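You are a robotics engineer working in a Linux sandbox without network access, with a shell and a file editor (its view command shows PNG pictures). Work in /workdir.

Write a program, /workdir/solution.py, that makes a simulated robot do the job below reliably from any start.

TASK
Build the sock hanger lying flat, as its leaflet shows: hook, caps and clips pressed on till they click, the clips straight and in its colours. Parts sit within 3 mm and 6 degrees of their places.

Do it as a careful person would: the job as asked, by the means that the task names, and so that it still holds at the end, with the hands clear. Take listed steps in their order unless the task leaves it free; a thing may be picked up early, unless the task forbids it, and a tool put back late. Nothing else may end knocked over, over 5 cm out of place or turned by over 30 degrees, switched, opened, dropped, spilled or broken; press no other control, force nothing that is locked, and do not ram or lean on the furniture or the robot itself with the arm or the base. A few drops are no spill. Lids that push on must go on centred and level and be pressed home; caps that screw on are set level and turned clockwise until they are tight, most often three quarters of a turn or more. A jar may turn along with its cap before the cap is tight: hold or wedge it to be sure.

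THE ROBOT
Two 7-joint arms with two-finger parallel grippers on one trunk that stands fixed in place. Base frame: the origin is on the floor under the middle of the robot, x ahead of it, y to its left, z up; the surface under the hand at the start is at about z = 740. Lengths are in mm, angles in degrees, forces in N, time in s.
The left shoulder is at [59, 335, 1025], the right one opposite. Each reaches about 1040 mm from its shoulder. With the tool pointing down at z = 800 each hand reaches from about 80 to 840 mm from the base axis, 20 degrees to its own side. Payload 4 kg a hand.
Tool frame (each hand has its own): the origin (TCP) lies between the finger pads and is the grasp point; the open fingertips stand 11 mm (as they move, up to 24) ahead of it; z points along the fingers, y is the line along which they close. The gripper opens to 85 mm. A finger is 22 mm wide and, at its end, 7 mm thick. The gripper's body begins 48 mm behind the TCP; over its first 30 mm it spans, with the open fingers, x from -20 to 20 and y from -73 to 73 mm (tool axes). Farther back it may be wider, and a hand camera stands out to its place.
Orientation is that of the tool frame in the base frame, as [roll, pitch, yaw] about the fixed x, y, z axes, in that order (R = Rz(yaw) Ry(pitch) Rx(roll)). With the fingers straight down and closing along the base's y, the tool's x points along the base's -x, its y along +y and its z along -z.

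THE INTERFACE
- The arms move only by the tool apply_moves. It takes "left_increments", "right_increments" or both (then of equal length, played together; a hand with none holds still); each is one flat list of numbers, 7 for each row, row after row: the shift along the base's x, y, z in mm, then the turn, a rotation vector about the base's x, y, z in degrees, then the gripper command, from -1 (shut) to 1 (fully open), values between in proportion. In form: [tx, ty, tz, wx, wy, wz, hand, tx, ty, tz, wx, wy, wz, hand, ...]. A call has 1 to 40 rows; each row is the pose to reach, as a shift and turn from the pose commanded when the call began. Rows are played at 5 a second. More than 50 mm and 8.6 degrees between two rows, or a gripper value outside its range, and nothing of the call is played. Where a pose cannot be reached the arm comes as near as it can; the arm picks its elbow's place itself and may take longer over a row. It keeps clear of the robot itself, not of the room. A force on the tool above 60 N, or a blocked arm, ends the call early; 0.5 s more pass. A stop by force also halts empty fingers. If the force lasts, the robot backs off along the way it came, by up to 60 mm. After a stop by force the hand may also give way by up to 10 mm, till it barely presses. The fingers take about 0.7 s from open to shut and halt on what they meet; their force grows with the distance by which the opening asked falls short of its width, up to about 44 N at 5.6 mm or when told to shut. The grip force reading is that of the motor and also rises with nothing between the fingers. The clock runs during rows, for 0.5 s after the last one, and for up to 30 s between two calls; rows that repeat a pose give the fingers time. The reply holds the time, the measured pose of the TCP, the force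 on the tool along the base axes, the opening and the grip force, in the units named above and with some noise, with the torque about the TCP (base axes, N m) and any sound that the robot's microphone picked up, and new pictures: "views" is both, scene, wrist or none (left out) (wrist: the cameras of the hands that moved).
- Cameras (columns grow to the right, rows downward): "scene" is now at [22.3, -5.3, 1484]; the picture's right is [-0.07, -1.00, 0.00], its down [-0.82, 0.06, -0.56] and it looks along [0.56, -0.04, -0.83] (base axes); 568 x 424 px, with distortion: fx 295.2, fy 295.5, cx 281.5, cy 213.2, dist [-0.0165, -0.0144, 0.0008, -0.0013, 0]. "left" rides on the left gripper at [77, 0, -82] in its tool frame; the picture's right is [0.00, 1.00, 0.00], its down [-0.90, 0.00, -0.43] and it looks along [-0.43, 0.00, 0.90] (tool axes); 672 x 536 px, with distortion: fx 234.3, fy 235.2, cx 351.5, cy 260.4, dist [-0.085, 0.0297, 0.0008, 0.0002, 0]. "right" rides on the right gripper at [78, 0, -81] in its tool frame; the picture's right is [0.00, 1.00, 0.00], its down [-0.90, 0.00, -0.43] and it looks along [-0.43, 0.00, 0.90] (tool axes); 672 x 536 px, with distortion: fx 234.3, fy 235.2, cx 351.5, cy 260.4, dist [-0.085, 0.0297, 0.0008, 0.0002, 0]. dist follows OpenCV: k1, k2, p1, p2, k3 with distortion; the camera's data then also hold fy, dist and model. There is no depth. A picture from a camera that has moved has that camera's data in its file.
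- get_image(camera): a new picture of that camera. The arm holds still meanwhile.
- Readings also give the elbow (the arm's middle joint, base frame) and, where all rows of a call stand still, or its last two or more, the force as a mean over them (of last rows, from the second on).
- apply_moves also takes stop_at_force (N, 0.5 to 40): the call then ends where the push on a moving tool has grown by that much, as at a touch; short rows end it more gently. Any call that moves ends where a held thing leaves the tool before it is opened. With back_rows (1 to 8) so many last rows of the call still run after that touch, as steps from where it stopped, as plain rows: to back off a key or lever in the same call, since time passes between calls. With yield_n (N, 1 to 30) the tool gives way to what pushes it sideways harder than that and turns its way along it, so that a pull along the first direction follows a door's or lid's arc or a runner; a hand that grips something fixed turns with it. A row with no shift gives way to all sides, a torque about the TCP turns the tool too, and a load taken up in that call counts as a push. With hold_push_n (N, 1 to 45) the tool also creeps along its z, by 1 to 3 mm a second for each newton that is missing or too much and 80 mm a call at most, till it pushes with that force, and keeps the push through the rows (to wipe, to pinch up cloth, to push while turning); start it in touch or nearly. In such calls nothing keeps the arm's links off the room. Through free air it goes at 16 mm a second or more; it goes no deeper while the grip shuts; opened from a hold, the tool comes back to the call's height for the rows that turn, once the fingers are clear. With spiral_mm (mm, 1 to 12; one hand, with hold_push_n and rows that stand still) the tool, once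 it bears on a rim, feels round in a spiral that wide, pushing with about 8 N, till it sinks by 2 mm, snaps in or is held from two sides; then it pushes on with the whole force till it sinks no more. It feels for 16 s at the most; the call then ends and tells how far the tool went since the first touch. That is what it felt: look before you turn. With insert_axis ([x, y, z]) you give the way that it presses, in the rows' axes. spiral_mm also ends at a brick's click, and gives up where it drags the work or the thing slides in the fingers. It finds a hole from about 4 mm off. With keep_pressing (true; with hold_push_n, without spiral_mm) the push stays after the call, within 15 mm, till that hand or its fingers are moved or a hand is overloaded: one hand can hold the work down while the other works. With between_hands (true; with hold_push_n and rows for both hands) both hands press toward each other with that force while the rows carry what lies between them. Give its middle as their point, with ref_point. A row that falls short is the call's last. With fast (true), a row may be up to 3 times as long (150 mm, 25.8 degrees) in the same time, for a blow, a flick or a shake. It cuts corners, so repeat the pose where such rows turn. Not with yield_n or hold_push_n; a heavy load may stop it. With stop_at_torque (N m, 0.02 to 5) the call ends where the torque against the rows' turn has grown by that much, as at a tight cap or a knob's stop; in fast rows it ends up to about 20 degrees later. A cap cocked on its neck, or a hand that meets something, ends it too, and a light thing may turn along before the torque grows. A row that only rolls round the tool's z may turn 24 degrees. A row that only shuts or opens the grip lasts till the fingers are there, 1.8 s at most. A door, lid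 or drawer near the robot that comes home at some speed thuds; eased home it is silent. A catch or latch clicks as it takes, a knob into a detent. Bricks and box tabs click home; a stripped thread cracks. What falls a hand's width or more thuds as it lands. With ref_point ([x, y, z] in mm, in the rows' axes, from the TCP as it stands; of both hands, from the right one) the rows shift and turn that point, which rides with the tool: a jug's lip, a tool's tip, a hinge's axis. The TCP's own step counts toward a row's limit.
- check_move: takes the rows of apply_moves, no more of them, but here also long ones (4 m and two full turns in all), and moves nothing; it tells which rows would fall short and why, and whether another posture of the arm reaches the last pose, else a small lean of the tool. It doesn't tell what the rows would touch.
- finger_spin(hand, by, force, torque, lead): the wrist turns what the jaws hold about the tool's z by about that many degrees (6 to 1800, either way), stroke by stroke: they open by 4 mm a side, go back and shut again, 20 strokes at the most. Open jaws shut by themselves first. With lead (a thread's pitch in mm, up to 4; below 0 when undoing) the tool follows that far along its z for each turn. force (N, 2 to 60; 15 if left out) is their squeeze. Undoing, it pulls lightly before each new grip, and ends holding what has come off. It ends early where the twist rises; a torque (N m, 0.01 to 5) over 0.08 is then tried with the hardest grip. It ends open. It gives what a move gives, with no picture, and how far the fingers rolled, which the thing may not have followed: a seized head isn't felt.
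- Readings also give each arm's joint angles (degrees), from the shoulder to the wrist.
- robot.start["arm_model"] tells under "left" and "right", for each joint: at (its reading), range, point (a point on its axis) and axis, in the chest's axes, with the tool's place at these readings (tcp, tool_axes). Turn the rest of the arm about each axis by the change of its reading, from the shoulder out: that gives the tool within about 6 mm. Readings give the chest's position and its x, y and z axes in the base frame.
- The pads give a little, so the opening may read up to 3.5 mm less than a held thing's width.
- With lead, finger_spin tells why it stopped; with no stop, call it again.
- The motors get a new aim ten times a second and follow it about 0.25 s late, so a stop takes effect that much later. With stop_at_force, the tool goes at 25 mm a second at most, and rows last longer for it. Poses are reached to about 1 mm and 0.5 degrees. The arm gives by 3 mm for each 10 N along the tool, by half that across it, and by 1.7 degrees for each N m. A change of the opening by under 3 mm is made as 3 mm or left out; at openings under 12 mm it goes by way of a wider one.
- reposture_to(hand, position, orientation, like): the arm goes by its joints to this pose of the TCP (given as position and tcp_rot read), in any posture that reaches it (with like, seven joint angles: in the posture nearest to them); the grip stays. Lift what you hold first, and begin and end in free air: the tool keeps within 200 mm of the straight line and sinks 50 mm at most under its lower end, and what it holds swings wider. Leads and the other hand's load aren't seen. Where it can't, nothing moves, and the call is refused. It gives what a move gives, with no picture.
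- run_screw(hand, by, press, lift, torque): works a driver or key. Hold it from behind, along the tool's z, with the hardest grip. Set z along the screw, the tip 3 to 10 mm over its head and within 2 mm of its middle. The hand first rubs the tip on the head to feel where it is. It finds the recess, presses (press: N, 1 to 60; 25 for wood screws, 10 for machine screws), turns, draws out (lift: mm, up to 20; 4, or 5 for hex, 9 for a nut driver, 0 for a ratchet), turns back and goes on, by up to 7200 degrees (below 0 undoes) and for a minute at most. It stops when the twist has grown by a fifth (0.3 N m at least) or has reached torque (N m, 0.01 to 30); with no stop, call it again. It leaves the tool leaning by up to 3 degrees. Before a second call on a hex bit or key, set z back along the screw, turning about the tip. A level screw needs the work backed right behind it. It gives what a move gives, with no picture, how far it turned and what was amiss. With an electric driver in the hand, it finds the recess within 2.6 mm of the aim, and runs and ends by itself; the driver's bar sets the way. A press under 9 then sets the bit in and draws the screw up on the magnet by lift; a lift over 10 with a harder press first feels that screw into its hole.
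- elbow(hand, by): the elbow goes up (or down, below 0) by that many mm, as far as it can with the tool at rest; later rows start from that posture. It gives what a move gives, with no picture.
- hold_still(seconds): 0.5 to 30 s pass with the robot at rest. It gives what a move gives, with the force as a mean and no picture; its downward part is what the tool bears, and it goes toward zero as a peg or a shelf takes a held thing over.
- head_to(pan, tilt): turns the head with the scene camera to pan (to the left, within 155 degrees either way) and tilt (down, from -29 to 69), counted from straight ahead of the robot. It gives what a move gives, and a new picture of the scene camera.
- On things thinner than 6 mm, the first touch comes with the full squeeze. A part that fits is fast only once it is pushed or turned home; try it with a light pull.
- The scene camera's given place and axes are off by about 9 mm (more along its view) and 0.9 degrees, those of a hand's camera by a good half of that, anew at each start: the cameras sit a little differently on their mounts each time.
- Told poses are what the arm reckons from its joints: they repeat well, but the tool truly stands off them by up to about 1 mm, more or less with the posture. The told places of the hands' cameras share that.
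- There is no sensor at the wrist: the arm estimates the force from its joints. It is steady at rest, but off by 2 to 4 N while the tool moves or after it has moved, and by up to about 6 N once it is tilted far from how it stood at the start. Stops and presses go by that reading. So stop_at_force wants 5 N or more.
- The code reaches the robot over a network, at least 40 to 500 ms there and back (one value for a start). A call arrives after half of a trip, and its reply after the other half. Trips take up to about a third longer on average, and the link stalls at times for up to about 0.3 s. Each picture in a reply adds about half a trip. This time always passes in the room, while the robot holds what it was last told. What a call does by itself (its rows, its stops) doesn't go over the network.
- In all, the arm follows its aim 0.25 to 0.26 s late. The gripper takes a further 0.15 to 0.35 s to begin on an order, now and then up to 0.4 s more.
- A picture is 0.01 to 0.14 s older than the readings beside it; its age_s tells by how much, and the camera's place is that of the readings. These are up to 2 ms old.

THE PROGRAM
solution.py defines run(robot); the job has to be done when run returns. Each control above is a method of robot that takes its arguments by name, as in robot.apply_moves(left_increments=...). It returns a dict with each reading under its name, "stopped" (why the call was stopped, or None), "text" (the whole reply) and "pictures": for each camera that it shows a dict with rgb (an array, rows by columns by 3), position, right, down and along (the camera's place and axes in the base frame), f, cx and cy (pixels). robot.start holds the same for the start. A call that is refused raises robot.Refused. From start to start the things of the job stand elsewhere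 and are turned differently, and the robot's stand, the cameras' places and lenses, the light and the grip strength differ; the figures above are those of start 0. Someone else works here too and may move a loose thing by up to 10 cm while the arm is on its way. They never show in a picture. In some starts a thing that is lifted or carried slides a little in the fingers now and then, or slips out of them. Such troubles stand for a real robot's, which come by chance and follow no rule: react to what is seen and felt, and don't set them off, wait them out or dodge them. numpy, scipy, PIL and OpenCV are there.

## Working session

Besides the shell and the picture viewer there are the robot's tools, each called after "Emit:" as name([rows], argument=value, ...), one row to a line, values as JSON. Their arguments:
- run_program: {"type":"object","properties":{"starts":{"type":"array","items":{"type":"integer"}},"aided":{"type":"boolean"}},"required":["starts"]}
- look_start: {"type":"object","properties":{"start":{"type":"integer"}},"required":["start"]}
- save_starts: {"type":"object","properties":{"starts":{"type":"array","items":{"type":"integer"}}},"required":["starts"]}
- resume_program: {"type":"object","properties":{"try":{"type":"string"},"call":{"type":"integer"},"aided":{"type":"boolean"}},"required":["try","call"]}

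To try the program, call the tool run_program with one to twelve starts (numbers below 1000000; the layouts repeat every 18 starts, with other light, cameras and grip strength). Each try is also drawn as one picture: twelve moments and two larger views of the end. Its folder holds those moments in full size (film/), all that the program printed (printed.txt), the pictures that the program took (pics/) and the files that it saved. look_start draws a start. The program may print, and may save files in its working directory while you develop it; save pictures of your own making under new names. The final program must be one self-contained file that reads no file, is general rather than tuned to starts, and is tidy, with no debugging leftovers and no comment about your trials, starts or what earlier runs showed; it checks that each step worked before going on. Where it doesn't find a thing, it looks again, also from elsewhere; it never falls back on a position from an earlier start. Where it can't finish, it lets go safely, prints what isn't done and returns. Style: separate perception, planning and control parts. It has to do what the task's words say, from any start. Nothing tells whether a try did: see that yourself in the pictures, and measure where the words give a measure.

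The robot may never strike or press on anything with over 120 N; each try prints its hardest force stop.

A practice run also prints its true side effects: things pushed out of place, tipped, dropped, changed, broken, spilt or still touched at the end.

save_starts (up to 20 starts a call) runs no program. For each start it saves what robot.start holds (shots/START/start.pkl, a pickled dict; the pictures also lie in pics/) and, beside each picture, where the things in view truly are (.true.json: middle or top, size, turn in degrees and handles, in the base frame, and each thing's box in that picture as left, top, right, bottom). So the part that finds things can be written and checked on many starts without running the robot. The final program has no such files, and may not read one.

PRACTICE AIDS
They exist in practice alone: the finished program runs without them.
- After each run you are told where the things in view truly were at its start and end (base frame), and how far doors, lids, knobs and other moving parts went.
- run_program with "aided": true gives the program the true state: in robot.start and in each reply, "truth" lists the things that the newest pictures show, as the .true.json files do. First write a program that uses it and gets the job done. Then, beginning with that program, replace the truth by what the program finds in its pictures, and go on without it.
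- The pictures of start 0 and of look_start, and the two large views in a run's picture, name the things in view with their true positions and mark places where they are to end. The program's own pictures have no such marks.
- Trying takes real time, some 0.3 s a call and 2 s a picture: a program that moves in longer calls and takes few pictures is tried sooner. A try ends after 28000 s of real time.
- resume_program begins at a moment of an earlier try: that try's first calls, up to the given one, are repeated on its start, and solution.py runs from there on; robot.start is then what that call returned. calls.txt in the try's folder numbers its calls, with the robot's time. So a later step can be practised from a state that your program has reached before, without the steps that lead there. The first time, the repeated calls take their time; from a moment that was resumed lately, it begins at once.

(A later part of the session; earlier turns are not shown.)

Emit:
run_program(starts=[75,76,77,78,79,80,90,81])

```text
start 75: the program ran to its end; ended at 1177 s after 654 calls; force stops 0; side effects: none; picture: runs/043_start75/film.png
truly, at the start (base frame, mm): white hanger frame middle [666.0, 85.0, 760.0], turned -90.0 degrees; teal hanger bar middle [488.0, 124.0, 760.0], turned -89.0 degrees; grey hanger link middle [763.0, 501.0, 755.0], turned 147.0 degrees; grey hanger link middle [850.0, -178.0, 746.0], turned -66.0 degrees; teal hanger hook middle [725.0, -259.0, 756.0], turned -23.0 degrees; black press cap middle [807.0, 179.0, 746.0], turned -172.0 degrees; black press cap middle [730.0, 288.0, 755.0], turned 8.0 degrees; black press cap middle [663.0, -229.0, 755.0], turned -169.0 degrees; black press cap middle [808.0, -357.0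, 746.0], turned -81.0 degrees; red hanger clip middle [457.0, 415.0, 756.0], turned -1.0 degrees; yellow hanger clip middle [546.0, 152.0, 756.0], turned 158.0 degrees; blue hanger clip middle [636.0, 312.0, 756.0], turned 123.0 degrees; blue hanger clip middle [498.0, -137.0, 756.0], turned -77.0 degrees; yellow hanger clip middle [441.0, -331.0, 756.0], turned -133.0 degrees; red hanger clip middle [580.0, 460.0, 756.0], turned -90.0 degrees; blue hanger clip middle [493.0, -77.0, 756.0], turned 106.0 degrees
truly, at the end (base frame, mm): white hanger frame middle [682.0, 83.0, 760.0], turned -91.0 degrees; teal hanger bar middle [564.0, 85.0, 761.0], turned -91.0 degrees; grey hanger link middle [611.0, 234.0, 766.0], turned 89.0 degrees; grey hanger link middle [606.0, -66.0, 766.0], turned -92.0 degrees; teal hanger hook middle [740.0, 82.0, 756.0], turned -91.0 degrees; black press cap middle [563.0, 235.0, 770.0], turned -170.0 degrees; black press cap middle [659.0, 233.0, 770.0], turned 7.0 degrees; black press cap middle [654.0, -67.0, 770.0], turned -170.0 degrees; black press cap middle [557.0, -65.0, 770.0], turned -15.0 degrees; red hanger clip middle [620.0, -31.0, 756.0], turned -91.0 degrees; yellow hanger clip middle [621.0, 15.0, 756.0], turned -91.0 degrees; blue hanger clip middle [623.0, 107.0, 756.0], turned -91.0 degrees; blue hanger clip middle [528.0, 201.0, 756.0], turned -91.0 degrees; yellow hanger clip middle [526.0, 63.0, 756.0], turned -92.0 degrees; red hanger clip middle [527.0, 155.0, 756.0], turned -91.0 degrees; blue hanger clip middle [524.0, -29.0, 756.0], turned -92.0 degrees
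Trouble: the teal hook has slipped out of the fingers
Trouble: the grey link has slipped out of the fingers
Trouble: the blue clip has slipped out of the fingers
The sock hanger is built.

start 76: the program ran to its end; ended at 935 s after 573 calls; force stops 0; side effects: none; picture: runs/043_start76/film.png
truly, at the start (base frame, mm): white hanger frame middle [617.0, -57.0, 760.0], turned -89.0 degrees; teal hanger bar middle [411.0, -45.0, 760.0], turned -104.0 degrees; grey hanger link middle [772.0, 266.0, 751.0], turned 69.0 degrees; grey hanger link middle [774.0, -408.0, 751.0], turned 144.0 degrees; teal hanger hook middle [648.0, -283.0, 756.0], turned -125.0 degrees; black press cap middle [672.0, 319.0, 755.0], turned -108.0 degrees; black press cap middle [691.0, 192.0, 755.0], turned 61.0 degrees; black press cap middle [759.0, -277.0, 746.0], turned 106.0 degrees; black press cap middle [696.0, -352.0, 755.0], turned 34.0 degrees; red hanger clip middle [527.0, 382.0, 756.0], turned -48.0 degrees; yellow hanger clip middle [521.0, -217.0, 756.0], turned 23.0 degrees; blue hanger clip middle [500.0, 279.0, 756.0], turned -92.0 degrees; blue hanger clip middle [545.0, -318.0, 756.0], turned 101.0 degrees; yellow hanger clip middle [417.0, -256.0, 756.0], turned -81.0 degrees; red hanger clip middle [522.0, 315.0, 756.0], turned -89.0 degrees; blue hanger clip middle [565.0, -460.0, 756.0], turned -30.0 degrees
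truly, at the end (base frame, mm): white hanger frame middle [625.0, -58.0, 760.0], turned -89.0 degrees; teal hanger bar middle [507.0, -62.0, 761.0], turned -89.0 degrees; grey hanger link middle [548.0, 90.0, 766.0], turned 92.0 degrees; grey hanger link middle [554.0, -210.0, 766.0], turned 91.0 degrees; teal hanger hook middle [682.0, -56.0, 756.0], turned -87.0 degrees; black press cap middle [500.0, 88.0, 770.0], turned -105.0 degrees; black press cap middle [596.0, 92.0, 770.0], turned 62.0 degrees; black press cap middle [506.0, -212.0, 770.0], turned -63.0 degrees; black press cap middle [603.0, -208.0, 770.0], turned 36.0 degrees; red hanger clip middle [470.0, -132.0, 756.0], turned -88.0 degrees; yellow hanger clip middle [564.0, 10.0, 756.0], turned -89.0 degrees; blue hanger clip middle [471.0, -177.0, 756.0], turned -89.0 degrees; blue hanger clip middle [566.0, -82.0, 756.0], turned -89.0 degrees; yellow hanger clip middle [567.0, -128.0, 756.0], turned -89.0 degrees; red hanger clip middle [468.0, 6.0, 756.0], turned -89.0 degrees; blue hanger clip middle [565.0, -36.0, 756.0], turned -88.0 degrees
Trouble: the fingers met something at the blue clip
The sock hanger is built.

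start 77: the program ran to its end; ended at 922 s after 526 calls; force stops 0; side effects: none; picture: runs/043_start77/film.png
truly, at the start (base frame, mm): white hanger frame middle [715.0, -65.0, 760.0], turned -90.0 degrees; teal hanger bar middle [529.0, -65.0, 760.0], turned -90.0 degrees; grey hanger link middle [728.0, 356.0, 755.0], turned 84.0 degrees; grey hanger link middle [854.0, -494.0, 748.0], turned 1.0 degrees; teal hanger hook middle [765.0, -315.0, 756.0], turned -90.0 degrees; black press cap middle [817.0, 60.0, 755.0], turned -173.0 degrees; black press cap middle [857.0, 241.0, 746.0], turned 101.0 degrees; black press cap middle [858.0, -234.0, 746.0], turned 110.0 degrees; black press cap middle [730.0, -390.0, 755.0], turned -90.0 degrees; red hanger clip middle [618.0, 107.0, 756.0], turned -180.0 degrees; yellow hanger clip middle [642.0, -464.0, 756.0], turned -74.0 degrees; blue hanger clip middle [559.0, 304.0, 756.0], turned -9.0 degrees; blue hanger clip middle [663.0, -318.0, 756.0], turned -98.0 degrees; yellow hanger clip middle [531.0, -510.0, 756.0], turned -178.0 degrees; red hanger clip middle [694.0, 285.0, 756.0], turned -60.0 degrees; blue hanger clip middle [514.0, -323.0, 756.0], turned -48.0 degrees
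truly, at the end (base frame, mm): white hanger frame middle [729.0, -64.0, 760.0], turned -90.0 degrees; teal hanger bar middle [612.0, -63.0, 761.0], turned -90.0 degrees; grey hanger link middle [656.0, 86.0, 766.0], turned 89.0 degrees; grey hanger link middle [655.0, -214.0, 766.0], turned 89.0 degrees; teal hanger hook middle [786.0, -64.0, 756.0], turned -90.0 degrees; black press cap middle [703.0, 86.0, 770.0], turned 174.0 degrees; black press cap middle [608.0, 87.0, 770.0], turned 101.0 degrees; black press cap middle [703.0, -214.0, 770.0], turned 109.0 degrees; black press cap middle [607.0, -213.0, 770.0], turned -90.0 degrees; red hanger clip middle [573.0, -132.0, 756.0], turned -91.0 degrees; yellow hanger clip middle [573.0, -86.0, 756.0], turned -90.0 degrees; blue hanger clip middle [669.0, -41.0, 756.0], turned -90.0 degrees; blue hanger clip middle [573.0, -178.0, 756.0], turned -91.0 degrees; yellow hanger clip middle [574.0, -40.0, 756.0], turned -90.0 degrees; red hanger clip middle [669.0, 51.0, 756.0], turned -90.0 degrees; blue hanger clip middle [574.0, 52.0, 756.0], turned -90.0 degrees
Trouble: the fingers missed the black cap
The sock hanger is built.

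start 78: the program ran to its end; ended at 1169 s after 630 calls; force stops 0; side effects: none; picture: runs/043_start78/film.png
truly, at the start (base frame, mm): white hanger frame middle [715.0, -65.0, 760.0], turned -90.0 degrees; teal hanger bar middle [459.0, -10.0, 753.0], turned -91.0 degrees; grey hanger link middle [751.0, 179.0, 755.0], turned -156.0 degrees; grey hanger link middle [783.0, -471.0, 755.0], turned 34.0 degrees; teal hanger hook middle [808.0, -151.0, 756.0], turned 31.0 degrees; black press cap middle [842.0, -46.0, 748.0], turned -92.0 degrees; black press cap middle [742.0, 387.0, 746.0], turned 175.0 degrees; black press cap middle [746.0, -394.0, 755.0], turned -37.0 degrees; black press cap middle [712.0, -257.0, 755.0], turned -26.0 degrees; red hanger clip middle [601.0, 39.0, 756.0], turned 86.0 degrees; yellow hanger clip middle [506.0, -283.0, 756.0], turned 85.0 degrees; blue hanger clip middle [540.0, 378.0, 756.0], turned 1.0 degrees; blue hanger clip middle [648.0, -396.0, 756.0], turned -88.0 degrees; yellow hanger clip middle [615.0, -489.0, 756.0], turned 129.0 degrees; red hanger clip middle [627.0, 94.0, 756.0], turned 93.0 degrees; blue hanger clip middle [594.0, -300.0, 756.0], turned -15.0 degrees
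truly, at the end (base frame, mm): white hanger frame middle [725.0, -62.0, 760.0], turned -90.0 degrees; teal hanger bar middle [608.0, -61.0, 761.0], turned -90.0 degrees; grey hanger link middle [652.0, 88.0, 766.0], turned -90.0 degrees; grey hanger link middle [651.0, -212.0, 766.0], turned 89.0 degrees; teal hanger hook middle [783.0, -63.0, 756.0], turned -91.0 degrees; black press cap middle [604.0, 89.0, 770.0], turned -139.0 degrees; black press cap middle [700.0, 88.0, 770.0], turned 84.0 degrees; black press cap middle [603.0, -211.0, 770.0], turned -39.0 degrees; black press cap middle [699.0, -212.0, 770.0], turned -27.0 degrees; red hanger clip middle [569.0, -130.0, 756.0], turned -90.0 degrees; yellow hanger clip middle [665.0, -131.0, 756.0], turned -91.0 degrees; blue hanger clip middle [665.0, -85.0, 756.0], turned -90.0 degrees; blue hanger clip middle [570.0, 54.0, 756.0], turned -90.0 degrees; yellow hanger clip middle [570.0, -38.0, 756.0], turned -90.0 degrees; red hanger clip middle [666.0, 53.0, 756.0], turned -90.0 degrees; blue hanger clip middle [569.0, -176.0, 756.0], turned -90.0 degrees
Trouble: the fingers missed the red clip
The sock hanger is built.

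start 79: the program ran to its end; ended at 954 s after 561 calls; force stops 0; side effects: none; picture: runs/043_start79/film.png
truly, at the start (base frame, mm): white hanger frame middle [665.0, 35.0, 760.0], turned -90.0 degrees; teal hanger bar middle [524.0, 2.0, 760.0], turned 91.0 degrees; grey hanger link middle [737.0, 262.0, 755.0], turned 166.0 degrees; grey hanger link middle [735.0, -201.0, 755.0], turned 69.0 degrees; teal hanger hook middle [758.0, -83.0, 756.0], turned 168.0 degrees; black press cap middle [807.0, 393.0, 746.0], turned 89.0 degrees; black press cap middle [743.0, 61.0, 755.0], turned -126.0 degrees; black press cap middle [699.0, -327.0, 755.0], turned 136.0 degrees; black press cap middle [832.0, -281.0, 746.0], turned 37.0 degrees; red hanger clip middle [469.0, 129.0, 756.0], turned 6.0 degrees; yellow hanger clip middle [471.0, -191.0, 756.0], turned -6.0 degrees; blue hanger clip middle [461.0, 461.0, 756.0], turned -130.0 degrees; blue hanger clip middle [580.0, -270.0, 756.0], turned -90.0 degrees; yellow hanger clip middle [481.0, -411.0, 755.0], turned 7.0 degrees; red hanger clip middle [597.0, 235.0, 756.0], turned -85.0 degrees; blue hanger clip middle [646.0, -181.0, 756.0], turned 172.0 degrees
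truly, at the end (base frame, mm): white hanger frame middle [676.0, 33.0, 760.0], turned -90.0 degrees; teal hanger bar middle [560.0, 35.0, 761.0], turned -90.0 degrees; grey hanger link middle [603.0, 184.0, 766.0], turned 89.0 degrees; grey hanger link middle [603.0, -116.0, 766.0], turned 89.0 degrees; teal hanger hook middle [734.0, 34.0, 756.0], turned -89.0 degrees; black press cap middle [555.0, 185.0, 770.0], turned 89.0 degrees; black press cap middle [651.0, 183.0, 770.0], turned -127.0 degrees; black press cap middle [651.0, -117.0, 770.0], turned 135.0 degrees; black press cap middle [555.0, -115.0, 770.0], turned 40.0 degrees; red hanger clip middle [617.0, -82.0, 756.0], turned -90.0 degrees; yellow hanger clip middle [617.0, -36.0, 756.0], turned -90.0 degrees; blue hanger clip middle [521.0, 150.0, 756.0], turned -90.0 degrees; blue hanger clip middle [521.0, -80.0, 756.0], turned -90.0 degrees; yellow hanger clip middle [521.0, 12.0, 756.0], turned -90.0 degrees; red hanger clip middle [617.0, 148.0, 756.0], turned -89.0 degrees; blue hanger clip middle [617.0, 11.0, 756.0], turned -90.0 degrees
Trouble: the fingers met something at the blue clip
Trouble: the blue clip has slipped out of the fingers
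The sock hanger is built.

start 80: the program ran to its end; ended at 1002 s after 591 calls; force stops 0; side effects: none; picture: runs/043_start80/film.png
truly, at the start (base frame, mm): white hanger frame middle [615.0, 85.0, 760.0], turned -90.0 degrees; teal hanger bar middle [429.0, 85.0, 760.0], turned -90.0 degrees; grey hanger link middle [715.0, 518.0, 755.0], turned -49.0 degrees; grey hanger link middle [889.0, -176.0, 746.0], turned 50.0 degrees; teal hanger hook middle [739.0, -117.0, 754.0], turned -5.0 degrees; black press cap middle [705.0, 324.0, 755.0], turned -147.0 degrees; black press cap middle [621.0, 492.0, 755.0], turned 2.0 degrees; black press cap middle [661.0, -201.0, 755.0], turned -111.0 degrees; black press cap middle [618.0, -281.0, 755.0], turned 113.0 degrees; red hanger clip middle [527.0, 458.0, 756.0], turned 101.0 degrees; yellow hanger clip middle [417.0, -115.0, 756.0], turned 111.0 degrees; blue hanger clip middle [393.0, 304.0, 757.0], turned -84.0 degrees; blue hanger clip middle [530.0, -265.0, 756.0], turned 33.0 degrees; yellow hanger clip middle [450.0, -381.0, 749.0], turned -2.0 degrees; red hanger clip middle [408.0, 538.0, 747.0], turned -80.0 degrees; blue hanger clip middle [543.0, -162.0, 756.0], turned 125.0 degrees
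truly, at the end (base frame, mm): white hanger frame middle [626.0, 81.0, 760.0], turned -89.0 degrees; teal hanger bar middle [510.0, 81.0, 761.0], turned -89.0 degrees; grey hanger link middle [552.0, 230.0, 766.0], turned -90.0 degrees; grey hanger link middle [554.0, -69.0, 766.0], turned 90.0 degrees; teal hanger hook middle [684.0, 84.0, 756.0], turned -84.0 degrees; black press cap middle [599.0, 231.0, 770.0], turned -146.0 degrees; black press cap middle [504.0, 231.0, 770.0], turned 3.0 degrees; black press cap middle [602.0, -69.0, 770.0], turned -79.0 degrees; black press cap middle [507.0, -69.0, 770.0], turned 110.0 degrees; red hanger clip middle [566.0, 195.0, 756.0], turned -90.0 degrees; yellow hanger clip middle [567.0, 11.0, 756.0], turned -89.0 degrees; blue hanger clip middle [470.0, 195.0, 756.0], turned -89.0 degrees; blue hanger clip middle [472.0, -34.0, 756.0], turned -90.0 degrees; yellow hanger clip middle [471.0, 103.0, 756.0], turned -89.0 degrees; red hanger clip middle [471.0, 149.0, 756.0], turned -90.0 degrees; blue hanger clip middle [567.0, 58.0, 756.0], turned -90.0 degrees
Trouble: the fingers missed the teal hook
Trouble: the red clip has slipped out of the fingers
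The sock hanger is built.

start 90: the program ran to its end; ended at 1209 s after 638 calls; force stops 0; side effects: none; picture: runs/043_start90/film.png
truly, at the start (base frame, mm): white hanger frame middle [515.0, -15.0, 760.0], turned -90.0 degrees; teal hanger bar middle [329.0, -15.0, 760.0], turned -90.0 degrees; grey hanger link middle [610.0, 408.0, 755.0], turned -35.0 degrees; grey hanger link middle [555.0, -405.0, 755.0], turned -90.0 degrees; teal hanger hook middle [631.0, -113.0, 756.0], turned -53.0 degrees; black press cap middle [505.0, 447.0, 746.0], turned 147.0 degrees; black press cap middle [661.0, 118.0, 746.0], turned -161.0 degrees; black press cap middle [606.0, -205.0, 755.0], turned 31.0 degrees; black press cap middle [738.0, -378.0, 746.0], turned 84.0 degrees; red hanger clip middle [416.0, 39.0, 756.0], turned 10.0 degrees; yellow hanger clip middle [262.0, -233.0, 749.0], turned -78.0 degrees; blue hanger clip middle [425.0, 160.0, 756.0], turned -135.0 degrees; blue hanger clip middle [387.0, -307.0, 756.0], turned 175.0 degrees; yellow hanger clip middle [490.0, -242.0, 756.0], turned -25.0 degrees; red hanger clip middle [430.0, 360.0, 756.0], turned -90.0 degrees; blue hanger clip middle [301.0, -347.0, 756.0], turned 85.0 degrees
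truly, at the end (base frame, mm): white hanger frame middle [523.0, -12.0, 760.0], turned -90.0 degrees; teal hanger bar middle [405.0, -12.0, 761.0], turned -90.0 degrees; grey hanger link middle [450.0, 138.0, 766.0], turned -90.0 degrees; grey hanger link middle [448.0, -162.0, 766.0], turned -90.0 degrees; teal hanger hook middle [580.0, -13.0, 756.0], turned -91.0 degrees; black press cap middle [402.0, 138.0, 770.0], turned 75.0 degrees; black press cap middle [498.0, 138.0, 770.0], turned -138.0 degrees; black press cap middle [399.0, -162.0, 770.0], turned 30.0 degrees; black press cap middle [496.0, -162.0, 770.0], turned 83.0 degrees; red hanger clip middle [464.0, 103.0, 756.0], turned -90.0 degrees; yellow hanger clip middle [366.0, -35.0, 756.0], turned -90.0 degrees; blue hanger clip middle [368.0, 104.0, 756.0], turned -91.0 degrees; blue hanger clip middle [463.0, -35.0, 756.0], turned -91.0 degrees; yellow hanger clip middle [463.0, -81.0, 756.0], turned -90.0 degrees; red hanger clip middle [366.0, -81.0, 756.0], turned -90.0 degrees; blue hanger clip middle [463.0, 11.0, 756.0], turned -90.0 degrees
Trouble: the fingers missed the red clip
Trouble: the teal hook has slipped out of the fingers
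Trouble: the black cap has slipped out of the fingers
The sock hanger is built.

start 81: the program ran to its end; ended at 1127 s after 621 calls; force stops 0; side effects: none; picture: runs/043_start81/film.png
truly, at the start (base frame, mm): white hanger frame middle [616.0, 35.0, 760.0], turned -90.0 degrees; teal hanger bar middle [357.0, 76.0, 751.0], turned 94.0 degrees; grey hanger link middle [610.0, 417.0, 755.0], turned 48.0 degrees; grey hanger link middle [738.0, -342.0, 753.0], turned -169.0 degrees; teal hanger hook middle [716.0, -49.0, 756.0], turned 163.0 degrees; black press cap middle [753.0, 235.0, 746.0], turned -172.0 degrees; black press cap middle [698.0, 182.0, 755.0], turned 29.0 degrees; black press cap middle [650.0, -192.0, 755.0], turned 168.0 degrees; black press cap middle [707.0, -167.0, 755.0], turned 118.0 degrees; red hanger clip middle [428.0, 398.0, 756.0], turned -78.0 degrees; yellow hanger clip middle [480.0, 44.0, 756.0], turned 140.0 degrees; blue hanger clip middle [414.0, 289.0, 756.0], turned -46.0 degrees; blue hanger clip middle [427.0, -239.0, 756.0], turned -166.0 degrees; yellow hanger clip middle [433.0, -337.0, 756.0], turned -71.0 degrees; red hanger clip middle [520.0, 128.0, 756.0], turned 112.0 degrees; blue hanger clip middle [510.0, -83.0, 756.0], turned -27.0 degrees
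truly, at the end (base frame, mm): white hanger frame middle [629.0, 35.0, 760.0], turned -90.0 degrees; teal hanger bar middle [512.0, 34.0, 761.0], turned -89.0 degrees; grey hanger link middle [554.0, 183.0, 766.0], turned 91.0 degrees; grey hanger link middle [557.0, -116.0, 766.0], turned -90.0 degrees; teal hanger hook middle [687.0, 36.0, 756.0], turned -88.0 degrees; black press cap middle [506.0, 184.0, 770.0], turned -169.0 degrees; black press cap middle [602.0, 184.0, 770.0], turned -19.0 degrees; black press cap middle [605.0, -116.0, 770.0], turned 167.0 degrees; black press cap middle [509.0, -116.0, 770.0], turned 118.0 degrees; red hanger clip middle [571.0, -81.0, 756.0], turned -89.0 degrees; yellow hanger clip middle [474.0, 10.0, 756.0], turned -90.0 degrees; blue hanger clip middle [569.0, 57.0, 756.0], turned -89.0 degrees; blue hanger clip middle [472.0, 148.0, 756.0], turned -89.0 degrees; yellow hanger clip middle [473.0, 56.0, 756.0], turned -89.0 degrees; red hanger clip middle [474.0, -35.0, 756.0], turned -90.0 degrees; blue hanger clip middle [475.0, -81.0, 756.0], turned -90.0 degrees
Trouble: the blue clip has slipped out of the fingers
Trouble: the yellow clip has slipped out of the fingers
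The sock hanger is built.
```

```bash
cd /workdir; ./sm 043_start80 | head -20; n=$(grep -n "mount <the hook>" runs/043_start80/log.txt | head -1 | cut -d: -f1); ./lg 043_start80 $n $((n+75)); W=600 ./lg 043_start80 g INSPECTED
```

```text
103:red clip r0 [483 268 h113] [y113 p8 r-0] w18 o44) -> [710 -47 h0]
126:red clip r0 [542 -61 h-16] [y-16 p8 r-0] w18 o44) -> [674 -107 h0]
149:teal hook r0 [735 -151 740 h86 t12] [y86 p8 r-0] w53 o79)
153: !! TROUBLE the fingers missed the teal hook
177:teal hook r0 [764 -150 740 h90] [y90 p12 r-0] w15 o31) -> <the hook>
194: > press_with_fingertips <the hook>
222:teal bar r0 [425 84 h0] [y90 p8 r-0] w27 o53) -> [494 85 h0]
251:grey link r0 [890 -176 740 h139] [y-43 p31 r10] w12 o38) -> [668 -287 h-60]
279:grey link r0 [667 -287 h120] [y-60 p12 r-0] w12 o28) -> <the right link>
320:grey link r0 [714 517 h40] [y40 p8 r-0] w12 o38) -> [655 444 h0]
343:grey link r0 [655 443 h0] [y0 p12 r-0] w12 o28) -> <the left link>
383:black cap r0 [705 323 h0] [y-0 p12 r-0] w16 o32) -> <the frame's left cap>
418:black cap r0 [660 -201 h0] [y-30 p20 r-0] w16 o32) -> <the frame's right cap>
454:black cap r0 [617 -281 h0] [y-0 p12 r-0] w16 o32) -> <the bar's right cap>
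492:black cap r0 [620 491 h0] [y-0 p4 r-0] w16 o32) -> <the bar's left cap>
529:yellow clip r0 [502 389 h114] [y114 p12 r-0] w18 o34) -> <the frame's clip 2>
567:red clip r0 [494 451 h-168] [y-168 p12 r-0] w18 o34)
576: !! TROUBLE the red clip has slipped out of the fingers
605:red clip r0 [470 447 h-171] [y-171 p12 r-0] w18 o34) -> <the frame's clip 1>
> mount <the hook>
 #88 171s r 16 [576.4 84.5 804.1 y0.2 p11.9 r0.2] F [ 1. -2. -2.] w14.8
 #89 picture 090_right
 held teal hook r0 [579.4 84.3 771.6 h1.3 t2.0] s0.75 moved [ 1.1 -0.31 0.7 ] [-0.32 -2.16 1.08]
 track frame 0.97 [590.1 84.5 h0.1] moved [-0.3 -0.1 0.0 h-0.0]
 #90 172s r 4 [635.9 84.7 804.6 y-1.1 p9.8 r0.2] F [ 2. -1. -1.] w14.8
 > thread [636.2 84.7 792.8 y-1.0 p9.9 r0.4] [636.2 84.7 781.8 y-1.0 p9.9 r0.4] 3
 #91 173s r 2 [635.8 85.0 792.4 y-1.2 p9.9 r0.4] F [ 0. -2. -3.] w14.8
 #92 176s r 9 [636.4 85.5 784.8 y-1.2 p9.9 r0.4] F [-0. -2. -2.] w14.8 s8 STOP es on the row's line, as far along as the tool got
 < thread True (0.0s)
 #93 177s r 1 [636.4 85.4 784.8 y-1.2 p9.9 r0.4] F [-0. -2. -2.] w23.6
 #94 179s r 6 [635.8 85.6 816.7 y-1.2 p9.9 r0.4] F [-1. -1. -1.] w23.6
 > press_with_fingertips <the hook>
 #95 180s r 2 [651.4 84.5 816.2 y-0.1 p10.3 r0.1] F [-1. -1. -0.] w23.6
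 #96 182s r 1 [651.4 84.5 816.5 y-0.1 p10.3 r0.1] F [-1. -1. -0.] w85.2
 #97 picture 098_right
 track frame 0.94 [589.8 84.7 h0.1] moved [-0.2 0.2 0.0 h0.0]
 seat the hook [-0.0 0.3 0.0 h-0.0]
 #98 184s r 1 [651.4 84.5 816.5 y-0.1 p10.3 r0.1] F [-1. -1. -0.] w0.0
 #99 185s r 3 [651.8 84.9 799.7 y0.5 p10.0 r-0.2] F [-0. -1. 0.] w0.0
 #100 187s r 5 [650.6 84.3 800.4 y0.1 p9.9 r0.1] F [-1. -2. -1.] w0.0
 #101 190s r 11 [652.0 85.3 790.0 y0.1 p9.9 r0.1] F [-0. -3. 2.] w0.0 s8 STOP es on the row's line, as far along as the tool got
 > press [644.31 84.83 763.26]
 #102 192s r 8 [652.1 84.8 788.9 y0.2 p10.1 r0.7] F [-1. -3. 30.] w0.0 H32
 #103 194s r 8 [653.0 85.1 788.6 y0.2 p10.0 r0.8] F [ 1. -2. 46.] w0.0 H45 STOP locked HEARD snap
 > fill <the hook> teal hook r0 [638.1 84.6 h0.1] s0.84
 #104 196s r 3 [653.2 85.5 815.6 y0.2 p10.1 r0.8] F [ 0. -2. -2.] w0.0
 #105 197s r 1 [653.2 85.5 815.5 y0.2 p10.1 r0.8] F [ 0. -2. -2.] w85.2
 #106 picture 107_right
 track frame 0.94 [590.2 86.6 h0.6] moved [0.4 1.8 0.0 h0.5]
 seat the hook [0.2 0.2 0.0 h5.2]
< next_plan Plan(right G(teal bar r0 [424.5 86.0 h0.1] s0.89 tool[429.0 84.6 776.3 y90.1 p8.0 r-0.0] w27.0 o53.0) -> [494.2 85.6 h0.6]) (0.1s)
> look_at teal bar r0 [424.5 86.0 h0.1] s0.89 90.09
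 #107 201s r 13 [424.6 102.3 937.8 y89.9 p12.0 r-0.2] F [ 1. -3. 1.] w85.2
 #108 picture 109_right
 observe view109 [424.49 86.04 754.26] 110 (1.4s)
 fresh teal bar r0 [425.3 84.5 h0.1] s0.96 moved [ 0.77 -1.56 0. ]
< next_plan Plan(right G(teal bar r0 [425.3 84.5 h0.1] s0.96 tool[429.8 83.1 776.3 y90.1 p8.0 r-0.0] w27.0 o53.0) -> [494.2 85.6 h0.6]) (0.1s)
> pick G(teal bar r0 [425.3 84.5 h0.1] s0.96 tool[429.8 83.1 776.3 y90.1 p8.0 r-0.0] w27.0 o53.0)
 #109 204s r 7 [429.3 82.6 799.3 y90.3 p8.0 r0.1] F [ 1. -0. -1.] w53.2
 #110 206s r 7 [430.2 83.0 776.2 y90.2 p8.0 r0.2] F [-0. -2. -1.] w53.2 s8
 #111 208s r 1 [430.2 83.1 776.5 y90.2 p8.0 r0.1] F [-0. -2. -1.] w26.8
 #112 210s r 6 [430.1 83.2 818.6 y90.2 p8.0 r0.1] F [-1. 0. -0.] w26.8
> lay_down [494.2 85.6 h0.6]
 #113 211s r 3 [498.5 84.2 818.6 y90.8 p8.0 r0.1] F [ 2. -2. -2.] w26.8
 #114 picture 115_right
 held teal bar r0 [494.3 85.0 789.9 h0.6 t0.3] s0.98 moved [ 0.3 -0.55 -1.44] [-0.32 -0.09 -0.03]
 observe view115 [494.22 85.59 754.26] 100 (0.6s)
 #115 213s r 2 [499.0 84.6 799.7 y90.7 p8.2 r-0.1] F [ 0. -2. -1.] w26.8
 #116 215s r 7 [498.2 84.6 778.1 y90.7 p8.5 r0.4] F [-0. -3. -1.] w26.8 s8
 #117 216s r 1 [498.2 84.6 778.2 y90.7 p8.5 r0.4] F [-0. -3. -0.] w35.6
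 #118 218s r 6 [497.8 84.2 817.0 y90.7 p8.5 r0.4] F [ 1. -3. -2.] w35.6
> look_at teal bar r0 [493.8 85.6 h0.6] s0.96 90.59
 #119 219s r 4 [493.7 102.8 938.0 y90.3 p11.9 r0.1] F [ 1. -4. 0.] w85.2
 #120 picture 121_right
 observe view121 [493.84 85.65 754.26] 110 (1.4s)
 fresh teal bar r0 [493.9 86.2 h0.5] s0.96 moved [ 0.1 0.57 -0. ]
> fill <the bar> teal bar r0 [493.9 86.2 h0.5] s0.96
< next_plan Plan(right G(grey link r0 [890.0 -177.7 740.3 h139.6] s0.78 tool[882.1 -176.9 770.8 y-43.3 p31.7 r10.5] w12.0 o38.0) -> [668.5 -287.6 h-60.0]) (0.5s)
> look_at grey link r0 [890.0 -177.7 740.3 h139.6] s0.78 -43.27
 #121 228s r 21 [855.4 -175.9 822.0 y-45.2 p23.2 r16.4] F [-2. -1. -2.] w85.2
 #122 picture 123_right
 observe view123 [ 890.02 -177.72 745.26] 110 (0.7s)
 fresh grey link r0 [890.3 -176.4 740.3 h139.8] s0.65 moved [0.3 1.29 0. ]
< next_plan Plan(right G(grey link r0 [890.3 -176.4 740.3 h139.8] s0.65 tool[882.4 -175.7 770.8 y-43.1 p31.7 r10.5] w12.0 o38.0) -> [668.5 -287.6 h-60.0]) (0.4s)
> pick G(grey link r0 [890.3 -176.4 740.3 h139.8] s0.65 tool[882.4 -175.7 770.8 y-43.1 p31.7 r10.5] w12.0 o38.0)
 #123 231s r 6 [882.3 -176.2 796.3 y-42.8 p31.6 r10.7] F [-0. -2. -1.] w38.0
 #124 233s r 7 [882.3 -175.0 772.8 y-43.3 p31.6 r10.6] F [-1. -3. -3.] w38.0 s8
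 #125 234s r 1 [882.3 -175.0 772.7 y-43.3 p31.6 r10.6] F [-1. -3. -3.] w18.0
 #126 235s r 2 [882.4 -175.0 770.6 y-43.3 p31.6 r10.6] F [-1. -3. -2.] w18.0 s8
 #127 236s r 1 [882.4 -174.7 772.7 y-42.8 p31.6 r10.7] F [-1. -2. 0.] w12.0
 #128 238s r 7 [882.5 -176.0 824.3 y-42.8 p31.6 r10.6] F [-1. -1. -1.] w12.0
1141:INSPECTED hook 0.2 0.2 h5.0; left link 0.2 0.8 h-0.6; frame's left cap 0.2 0.3 h-0.0; frame's clip 1 0.1 0.4 h-0.5; frame's clip 2 0.0 0.2 h0.3; frame's clip 3 0.3 -0.4 h0.0; right link 0.3 0.4 h-1.1; frame's right cap 0.2 -0.2 h0.0; frame's clip 4 0.3 0.5 h-0.3; frame's clip 5 -0.0 0.0 h-0.2; frame's clip 6 0.1 -0.3 h0.5; bar's right cap 0.3 -0.0 h0.0; bar's clip 4 0.5 0.9 h0.3; bar's clip 5 0.3 0.7 h0.1; bar's clip 6 0.5 0.0 h-0.7; bar's left cap 0.3 0.0 h-0.0; bar's clip 1 0.5 -0.1 h-0.2; bar's clip 2 0.4 -0.4 h-0.3; bar's clip 3 0.5 -0.6 h0.3; bar 0.9 1.0 h-0.0
```

```bash
cd /workdir && for r in runs/03[345]_* runs/04[03]_*; do echo -n "$r: "; grep "seat the hook" $r/log.txt | sed -E 's/.* h([-0-9.]+) .*/\1/' | tr '\n' ' '; echo; done
```

```text
runs/033_start51: 0.9 1.0 0.8 0.8 
runs/033_start52: -2.6 -3.0 -0.8 -0.8 -1.0 
runs/033_start53: 2.1 2.0 1.8 
runs/033_start54: 0.1 0.3 0.0 
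runs/033_start55: 3.0 3.0 0.5 1.0 0.8 
runs/033_start56: -0.4 -0.0 -0.3 
runs/034_start57: -0.5 -0.6 -0.7 -0.8 
runs/034_start58: -0.8 -0.3 -0.6 -0.6 
runs/034_start59: 0.1 0.3 0.2 
runs/034_start60: 2.3 2.3 2.1 2.1 
runs/034_start61: 0.6 0.7 0.5 
runs/034_start62: 3.0 2.9 -0.3 -0.2 -0.3 -0.3 
runs/035_start63: 0.3 0.8 0.6 0.5 
runs/035_start64: 0.1 0.0 -0.1 -0.1 
runs/035_start65: 0.3 0.4 0.1 
runs/035_start66: 0.1 0.4 0.2 0.3 
runs/035_start67: 1.5 1.7 
runs/035_start68: 3.1 3.1 0.2 0.4 0.3 0.1 
runs/040_start69: -0.1 0.1 -0.2 
runs/040_start70: 3.3 3.1 0.4 0.8 0.6 0.5 
runs/040_start71: 0.0 0.2 -0.0 -0.1 
runs/040_start72: -1.0 -0.8 
runs/040_start73: 3.5 3.3 -1.0 -1.9 -1.8 -1.8 
runs/040_start74: -0.4 -0.1 -0.6 
runs/043_start75: -0.1 0.0 -0.2 -0.1 
runs/043_start76: 2.0 1.6 1.4 1.4 
runs/043_start77: 0.0 0.4 0.4 
runs/043_start78: -2.4 -2.5 -0.9 -1.0 -1.1 -1.1 
runs/043_start79: 0.7 0.8 0.4 
runs/043_start80: -0.0 5.2 5.0 
runs/043_start81: 1.1 1.3 1.1 1.1 
runs/043_start90: -0.4 -0.6 -0.9 -0.9 
```

```bash
cd /workdir && for r in runs/03[345]_* runs/04[03]_*; do awk -v r=$r '/> press_with_fingertips <the hook>/{f=1} f&&/> press \[/{p=1; print r, prev} p&&/#[0-9]+ /&&/hold_push/{print} p&&/track frame/{print} p&&/seat the hook/{exit} {prev=$0}' $r/log.txt; done | sed -E "s/\{'hold_push_n': ([0-9]+)\}/H\1/; s/\{'stop_at.*//; s/ +/ /g; s/runs\///; s/#[0-9]+ [0-9]+s//; s/w0.0//; s/track frame.*moved/ mv/; s/ t0.0//" | awk '/start/{printf "\n"} {printf "%s |",$0}' | cut -c1-300; grep -c "locked" runs/04[03]_*/log.txt
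```

```text
033_start51  r 11 [643.0 -38.2 789.4 y1.0 p9.9 r0.1] F [-2. 0. 6.]   |  r 8 [642.4 -37.8 788.0 y1.2 p9.9 r-0.2] F [-2. -0. 33.]  H32 HEARD snap |  r 8 [642.3 -37.9 788.2 y1.2 p10.2 r-0.1] F [-2. 0. 4.]  H2  |  mv [0.1 -0.1 0.0 h0.1] |
033_start52  r 11 [747.2 -107.6 789.6 y-0.4 p9.9 r0.1] F [-3. -2. 4.]   |  r 8 [746.8 -107.9 788.3 y-0.2 p9.8 r-0.1] F [-3. -1. 32.]  H32 HEARD snap |  r 8 [746.8 -107.9 788.5 y-0.2 p10.0 r-0.1] F [-2. -1. 4.]  H2  |  mv [0.0 -0.1 0.0 h0.1] |
033_start53  r 11 [701.6 33.1 789.5 y2.2 p10.1 r-0.0] F [-0. 0. 5.]   |  r 8 [701.2 32.9 788.1 y1.9 p9.9 r0.1] F [-2. 1. 30.]  H32 HEARD snap |  r 8 [701.5 33.2 788.2 y2.0 p10.1 r-0.0] F [-1. -1. 4.]  H2  |  mv [-0.0 0.3 0.0 h0.1] |
033_start54  r 12 [550.9 -14.9 789.9 y0.0 p9.8 r0.1] F [ 0. -0. 2.]   |  r 8 [551.0 -15.2 788.3 y0.0 p9.8 r0.4] F [ 0. -0. 32.]  H32 HEARD snap |  r 8 [550.8 -15.1 788.6 y0.1 p9.8 r-0.0] F [0. 0. 3.]  H2  |  mv [-0.3 0.0 0.0 h-0.0] |
033_start55  l 11 [735.2 81.1 790.1 y0.8 p10.1 r-0.2] F [-1. -0. 4.]   |  l 8 [734.9 81.0 788.7 y1.2 p10.1 r-0.1] F [ 0. -1. 30.]  H32 HEARD snap |  l 8 [735.2 80.9 788.9 y1.3 p9.9 r0.1] F [-1. -1. 4.]  H2  |  mv [0.6 -0.0 0.0 h0.1] |
033_start56  r 11 [653.1 35.8 790.3 y-0.4 p9.8 r0.1] F [-1. -1. 0.]   |  r 8 [652.7 35.3 790.0 y-0.2 p10.4 r0.4] F [-1. 1. 30.]  H32  |  r 8 [653.4 35.4 789.3 y-0.2 p10.2 r0.3] F [ 0. -0. 47.]  H45 STOP locked; the commanded pose is now the measured one HEARD snap |  mv [0.0 -0.1 0.0 h-0.0] |
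034_start57  l 12 [702.5 84.9 789.3 y-0.3 p10.2 r-0.2] F [-1. 1. 6.]   |  l 8 [702.6 84.7 788.2 y-0.4 p10.0 r0.0] F [ 0. 1. 32.]  H32 HEARD snap |  l 8 [702.6 84.7 788.5 y-0.4 p10.0 r0.0] F [0. 0. 4.]  H2  |  mv [-0.1 0.1 0.0 h-0.0] |
034_start58  r 11 [652.9 -54.2 789.7 y0.5 p9.9 r-0.0] F [0. 1. 2.]   |  r 8 [652.5 -54.2 788.5 y0.6 p9.9 r-0.1] F [ 0. 2. 31.]  H32 HEARD snap |  r 8 [652.4 -54.3 788.7 y0.6 p10.2 r0.1] F [0. 1. 3.]  H2  |  mv [-0.2 -0.3 0.0 h-0.1] |
034_start59  r 11 [752.1 -65.5 789.6 y-0.1 p10.2 r-0.2] F [0. 1. 7.]   |  r 8 [751.9 -66.0 788.3 y-0.4 p10.2 r0.3] F [-1. 0. 30.]  H32 HEARD snap |  r 8 [752.4 -65.2 788.5 y-0.4 p10.2 r0.2] F [-1. 1. 5.]  H2  |  mv [0.3 0.3 0.0 h-0.0] |
034_start60  r 11 [750.2 -68.0 789.4 y2.3 p10.1 r0.1] F [0. 0. 6.]   |  r 8 [750.5 -68.4 788.1 y2.3 p10.0 r0.1] F [ 1. 1. 30.]  H32 HEARD snap |  r 8 [751.0 -68.2 788.2 y2.4 p10.1 r-0.1] F [ 2. -0. 3.]  H2  |  mv [-0.1 -0.4 0.0 h0.0] |
034_start61  r 11 [700.9 34.5 789.6 y0.6 p10.3 r0.1] F [-2. 1. 4.]   |  r 8 [700.7 34.5 788.4 y0.6 p10.1 r0.3] F [-1. 1. 30.]  H32 HEARD snap |  r 8 [700.8 34.6 788.6 y0.7 p10.0 r0.1] F [-2. 1. 4.]  H2  |  mv [-0.0 0.2 0.0 h-0.0] |
034_start62  r 11 [651.7 82.2 790.3 y-0.4 p9.9 r0.1] F [1. 1. 3.]   |  r 8 [651.5 82.0 789.8 y-0.4 p9.7 r0.2] F [ 2. 2. 30.]  H32  |  r 8 [652.2 81.4 788.9 y-0.5 p9.7 r0.2] F [ 1. 1. 45.]  H45 STOP locked; the commanded pose is now the measured one HEARD snap |  mv [0.5 0.4 0.0 h-0.1] |
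035_start63  r 11 [652.1 34.3 790.3 y0.1 p10.2 r0.2] F [ 1. -1. 8.]   |  r 8 [652.3 34.5 789.7 y0.3 p10.2 r-0.1] F [-1. -1. 32.]  H32  |  r 8 [653.1 33.8 789.2 y-0.0 p9.6 r-0.0] F [ 0. -1. 47.]  H45 STOP locked; the commanded pose is now the measured one HEARD snap |  mv [0.4 0.4 0.0 h-0.1] |
035_start64  r 12 [701.1 34.8 789.3 y0.0 p9.8 r0.2] F [-0. -1. 2.]   |  r 8 [701.0 34.7 787.9 y-0.1 p10.0 r0.3] F [ 1. -0. 29.]  H32 HEARD snap |  r 8 [700.8 34.8 788.1 y-0.2 p10.2 r0.2] F [ 1. -0. 3.]  H2  |  mv [0.4 0.3 0.0 h-0.0] |
035_start65  r 11 [651.2 -64.9 789.5 y0.1 p9.9 r-0.1] F [-2. -1. 4.]   |  r 8 [651.0 -65.0 788.3 y0.1 p9.9 r-0.0] F [-4. -0. 32.]  H32 HEARD snap |  r 8 [651.0 -64.8 788.6 y0.2 p9.9 r-0.3] F [-4. 0. 5.]  H2  |  mv [0.3 -0.2 0.0 h0.0] |
035_start66  r 11 [695.0 -10.8 789.6 y2.5 p9.7 r-0.2] F [-1. 1. 4.]   |  r 8 [694.9 -11.0 788.9 y2.6 p9.7 r-0.0] F [-1. 1. 31.]  H32  |  r 8 [695.7 -11.4 788.6 y2.7 p9.9 r0.1] F [-2. 1. 47.]  H45 STOP locked; the commanded pose is now the measured one HEARD snap |  mv [0.6 0.1 0.0 h0.2] |
035_start67  r 11 [699.9 -117.3 789.8 y1.4 p10.1 r-0.0] F [ 1. -1. 7.]   |  r 8 [699.9 -117.3 789.3 y1.5 p10.0 r-0.0] F [ 0. -1. 32.]  H32  |  r 8 [700.2 -117.5 788.4 y1.5 p10.0 r0.2] F [ 0. -1. 47.]  H45 STOP locked; the commanded pose is now the measured one HEARD snap |  mv [0.6 0.0 0.0 h0.0] |
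035_start68  r 11 [751.9 -15.7 789.7 y0.1 p10.2 r0.2] F [-1. -1. 5.]   |  r 8 [751.8 -16.2 788.2 y0.2 p10.3 r0.1] F [ 1. -1. 31.]  H32 HEARD snap |  r 8 [751.8 -16.1 788.3 y0.1 p10.1 r0.2] F [ 1. -1. 4.]  H2  |  mv [0.2 -0.0 0.0 h-0.0] |
040_start69  r 11 [641.9 -38.2 789.6 y-0.2 p10.0 r-0.1] F [-2. -1. 9.]   |  r 8 [642.0 -38.7 788.3 y-0.2 p9.7 r0.2] F [ 0. -2. 31.]  H32 HEARD snap |  r 8 [642.2 -38.2 788.5 y-0.2 p10.0 r0.3] F [-1. 0. 3.]  H2  |  mv [0.2 0.2 0.0 h0.0] |
040_start70  r 11 [748.5 -115.7 789.7 y0.2 p10.2 r0.1] F [-1. 0. 6.]   |  r 8 [748.8 -115.6 789.0 y0.3 p10.1 r0.2] F [ 0. 1. 31.]  H32  |  r 8 [749.6 -116.3 788.6 y0.3 p9.8 r0.2] F [-1. -1. 47.]  H45 STOP locked; the commanded pose is now the measured one HEARD snap |  mv [0.1 0.2 0.0 h0.1] |
040_start71  r 11 [701.2 35.0 789.9 y-0.0 p10.1 r-0.3] F [ 1. -0. 4.]   |  r 8 [701.1 35.1 789.4 y0.2 p10.3 r-0.3] F [ 1. -1. 30.]  H32  |  r 8 [701.9 34.7 788.8 y-0.0 p10.2 r-0.2] F [-1. -0. 47.]  H45 STOP locked; the commanded pose is now the measured one HEARD snap |  mv [1.2 0.3 0.0 h0.0] |
040_start72  r 11 [551.4 -12.9 789.5 y-1.1 p9.9 r-0.0] F [-0. -0. 2.]   |  r 8 [551.4 -13.3 788.1 y-1.1 p9.7 r0.3] F [-0. -0. 33.]  H32 HEARD snap |  r 8 [551.4 -13.2 788.3 y-1.1 p9.7 r0.2] F [-1. -0. 3.]  H2  |  mv [0.0 -0.3 0.0 h-0.0] |
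040_start73  l 11 [736.1 80.9 788.9 y-0.6 p10.5 r0.1] F [-2. -1. 3.]   |  l 8 [735.6 80.8 788.1 y-0.4 p10.1 r0.2] F [-0. -0. 29.]  H32 HEARD snap |  l 8 [735.6 80.8 788.3 y-0.5 p10.3 r0.0] F [-2. 1. 5.]  H2  |  mv [0.1 -0.1 0.0 h-0.0] |
040_start74  r 12 [652.4 34.8 789.6 y-0.6 p9.8 r0.1] F [ 0. -0. 8.]   |  r 8 [652.3 34.4 788.3 y-0.4 p9.9 r0.2] F [ 1. -1. 32.]  H32 HEARD snap |  r 8 [652.3 34.5 788.6 y-0.4 p9.8 r-0.1] F [ 1. -1. 2.]  H2  |  mv [-0.0 0.1 0.0 h-0.0] |
043_start75  l 11 [703.3 85.2 789.2 y-0.3 p10.2 r-0.1] F [-2. 1. 7.]   |  l 8 [703.4 85.1 788.6 y-0.1 p9.7 r-0.1] F [-2. 0. 33.]  H32  |  l 8 [704.6 85.4 787.8 y-0.1 p9.6 r-0.1] F [-1. 1. 47.]  H45 STOP locked; the commanded pose is now the measured one HEARD snap |  mv [0.7 -0.1 0.0 h-0.0] |
043_start76  r 12 [653.4 -58.7 789.9 y3.4 p10.0 r-0.0] F [-2. -4. 4.]   |  r 8 [653.1 -58.7 788.7 y3.3 p9.6 r-0.2] F [-2. -2. 33.]  H32 HEARD snap |  r 8 [653.1 -58.8 789.0 y3.3 p9.5 r0.0] F [-2. -2. 4.]  H2  |  mv [0.3 0.3 0.0 h0.0] |
043_start77  r 11 [750.9 -64.3 789.9 y-0.1 p10.1 r0.1] F [-1. -2. 7.]   |  r 8 [750.8 -64.6 788.4 y0.1 p10.2 r0.1] F [-1. -1. 31.]  H32 HEARD snap |  r 8 [751.0 -64.6 788.5 y0.1 p9.9 r0.1] F [-1. -1. 4.]  H2  |  mv [0.5 0.0 0.0 h0.0] |
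043_start78  r 11 [751.3 -60.3 790.3 y-0.9 p10.0 r0.2] F [ 0. -2. 6.]   |  r 8 [751.2 -59.8 789.7 y-1.0 p10.2 r-0.1] F [-1. -0. 31.]  H32  |  r 8 [751.1 -60.2 789.2 y-0.9 p10.0 r-0.0] F [-2. -1. 47.]  H45 STOP locked; the commanded pose is now the measured one HEARD snap |  mv [1.0 0.2 0.0 h0.1] |
043_start79  r 11 [702.1 34.0 789.0 y0.8 p9.9 r-0.1] F [-0. -1. 4.]   |  r 8 [701.9 33.8 788.5 y0.6 p10.0 r0.1] F [ 1. 0. 30.]  H32  |  r 8 [702.7 32.9 787.7 y0.6 p9.7 r-0.0] F [-1. -1. 46.]  H45 STOP locked; the commanded pose is now the measured one HEARD snap |  mv [0.6 0.4 0.0 h0.0] |
043_start80  r 11 [652.0 85.3 790.0 y0.1 p9.9 r0.1] F [-0. -3. 2.]   |  r 8 [652.1 84.8 788.9 y0.2 p10.1 r0.7] F [-1. -3. 30.]  H32  |  r 8 [653.0 85.1 788.6 y0.2 p10.0 r0.8] F [ 1. -2. 46.]  H45 STOP locked; the commanded pose is now the measured one HEARD snap |  mv [0.4 1.8 0.0 h0.5] |
043_start81  r 11 [651.6 34.2 788.8 y0.8 p9.9 r-0.1] F [2. 1. 8.]   |  r 8 [651.5 33.9 787.5 y0.9 p10.1 r0.3] F [ 2. 1. 31.]  H32 HEARD snap |  r 8 [652.3 33.9 788.7 y1.0 p9.8 r0.1] F [3. 1. 3.]  H2  |  mv [-0.6 -0.1 0.0 h0.0] |
043_start90  r 11 [551.1 -15.1 789.4 y-0.1 p10.0 r0.1] F [-1. -0. 5.]   |  r 8 [550.8 -15.3 788.2 y-0.5 p10.0 r0.1] F [ 0. -0. 33.]  H32 HEARD snap |  r 8 [550.8 -15.2 788.4 y-0.5 p10.2 r-0.0] F [ 0. -2. 2.]  H2  |  mv [0.3 -0.1 0.0 h-0.0] |
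runs/040_start69/log.txt:0
runs/040_start70/log.txt:1
runs/040_start71/log.txt:2
runs/040_start72/log.txt:0
runs/040_start73/log.txt:0
runs/040_start74/log.txt:0
runs/043_start75/log.txt:1
runs/043_start76/log.txt:0
runs/043_start77/log.txt:1
runs/043_start78/log.txt:2
runs/043_start79/log.txt:1
runs/043_start80/log.txt:1
runs/043_start81/log.txt:0
runs/043_start90/log.txt:0
```

```bash
cd /workdir && cat > solution.py <<'E'
import numpy as np
def run(robot):
    r=robot.get_image(camera='right')
    for t in r['truth'] if isinstance(r['truth'],list) else sum(r['truth'].values(),[]):
        if 'hook' in str(t) or 'frame' in str(t): print(str(t)[:300])
E
```

```text
(no output)
```

Emit:
resume_program(try="043_start80", call=101, aided=true)

```text
start 80: the program ran to its end; ended at 190 s after 1 calls; force stops 0; side effects: sh hook is still touched; picture: runs/044_start80/film.png
truly, at the start (base frame, mm): white hanger frame middle [615.0, 85.0, 760.0], turned -90.0 degrees; teal hanger bar middle [429.0, 85.0, 760.0], turned -90.0 degrees; grey hanger link middle [715.0, 518.0, 755.0], turned -49.0 degrees; grey hanger link middle [889.0, -176.0, 746.0], turned 50.0 degrees; teal hanger hook middle [739.0, -117.0, 754.0], turned -5.0 degrees; black press cap middle [705.0, 324.0, 755.0], turned -147.0 degrees; black press cap middle [621.0, 492.0, 755.0], turned 2.0 degrees; black press cap middle [661.0, -201.0, 755.0], turned -111.0 degrees; black press cap middle [618.0, -281.0, 755.0], turned 113.0 degrees; red hanger clip middle [527.0, 458.0, 756.0], turned 101.0 degrees; yellow hanger clip middle [417.0, -115.0, 756.0], turned 111.0 degrees; blue hanger clip middle [393.0, 304.0, 757.0], turned -84.0 degrees; blue hanger clip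 middle [530.0, -265.0, 756.0], turned 33.0 degrees; yellow hanger clip middle [450.0, -381.0, 749.0], turned -2.0 degrees; red hanger clip middle [408.0, 538.0, 747.0], turned -80.0 degrees; blue hanger clip middle [543.0, -162.0, 756.0], turned 125.0 degrees
truly, at the end (base frame, mm): white hanger frame middle [615.0, 86.0, 760.0], turned -90.0 degrees; teal hanger bar middle [430.0, 85.0, 760.0], turned -90.0 degrees; grey hanger link middle [715.0, 518.0, 755.0], turned -49.0 degrees; grey hanger link middle [889.0, -176.0, 746.0], turned 50.0 degrees; teal hanger hook middle [673.0, 86.0, 757.0], turned -90.0 degrees; black press cap middle [705.0, 324.0, 755.0], turned -147.0 degrees; black press cap middle [621.0, 492.0, 755.0], turned 2.0 degrees; black press cap middle [661.0, -201.0, 755.0], turned -111.0 degrees; black press cap middle [618.0, -281.0, 755.0], turned 113.0 degrees; red hanger clip middle [527.0, 458.0, 756.0], turned 102.0 degrees; yellow hanger clip middle [417.0, -115.0, 756.0], turned 111.0 degrees; blue hanger clip middle [393.0, 304.0, 757.0], turned -84.0 degrees; blue hanger clip middle [530.0, -265.0, 756.0], turned 33.0 degrees; yellow hanger clip middle [450.0, -381.0, 749.0], turned -2.0 degrees; red hanger clip middle [408.0, 538.0, 747.0], turned -80.0 degrees; blue hanger clip middle [543.0, -162.0, 756.0], turned 125.0 degrees
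{'name': 'white hanger frame', 'centre': [615.0, 86.0, 760.0], 'size': [320.0, 69.0, 23.0], 'yaw': -90.0, 'tilt': 0, 'foot_top_z': [749.0, 772.0]}
{'name': 'teal hanger hook', 'centre': [673.0, 86.0, 757.0], 'size': [52.0, 85.0, 14.0], 'yaw': -90.0, 'tilt': 0, 'foot_top_z': [750.0, 764.0]}
```

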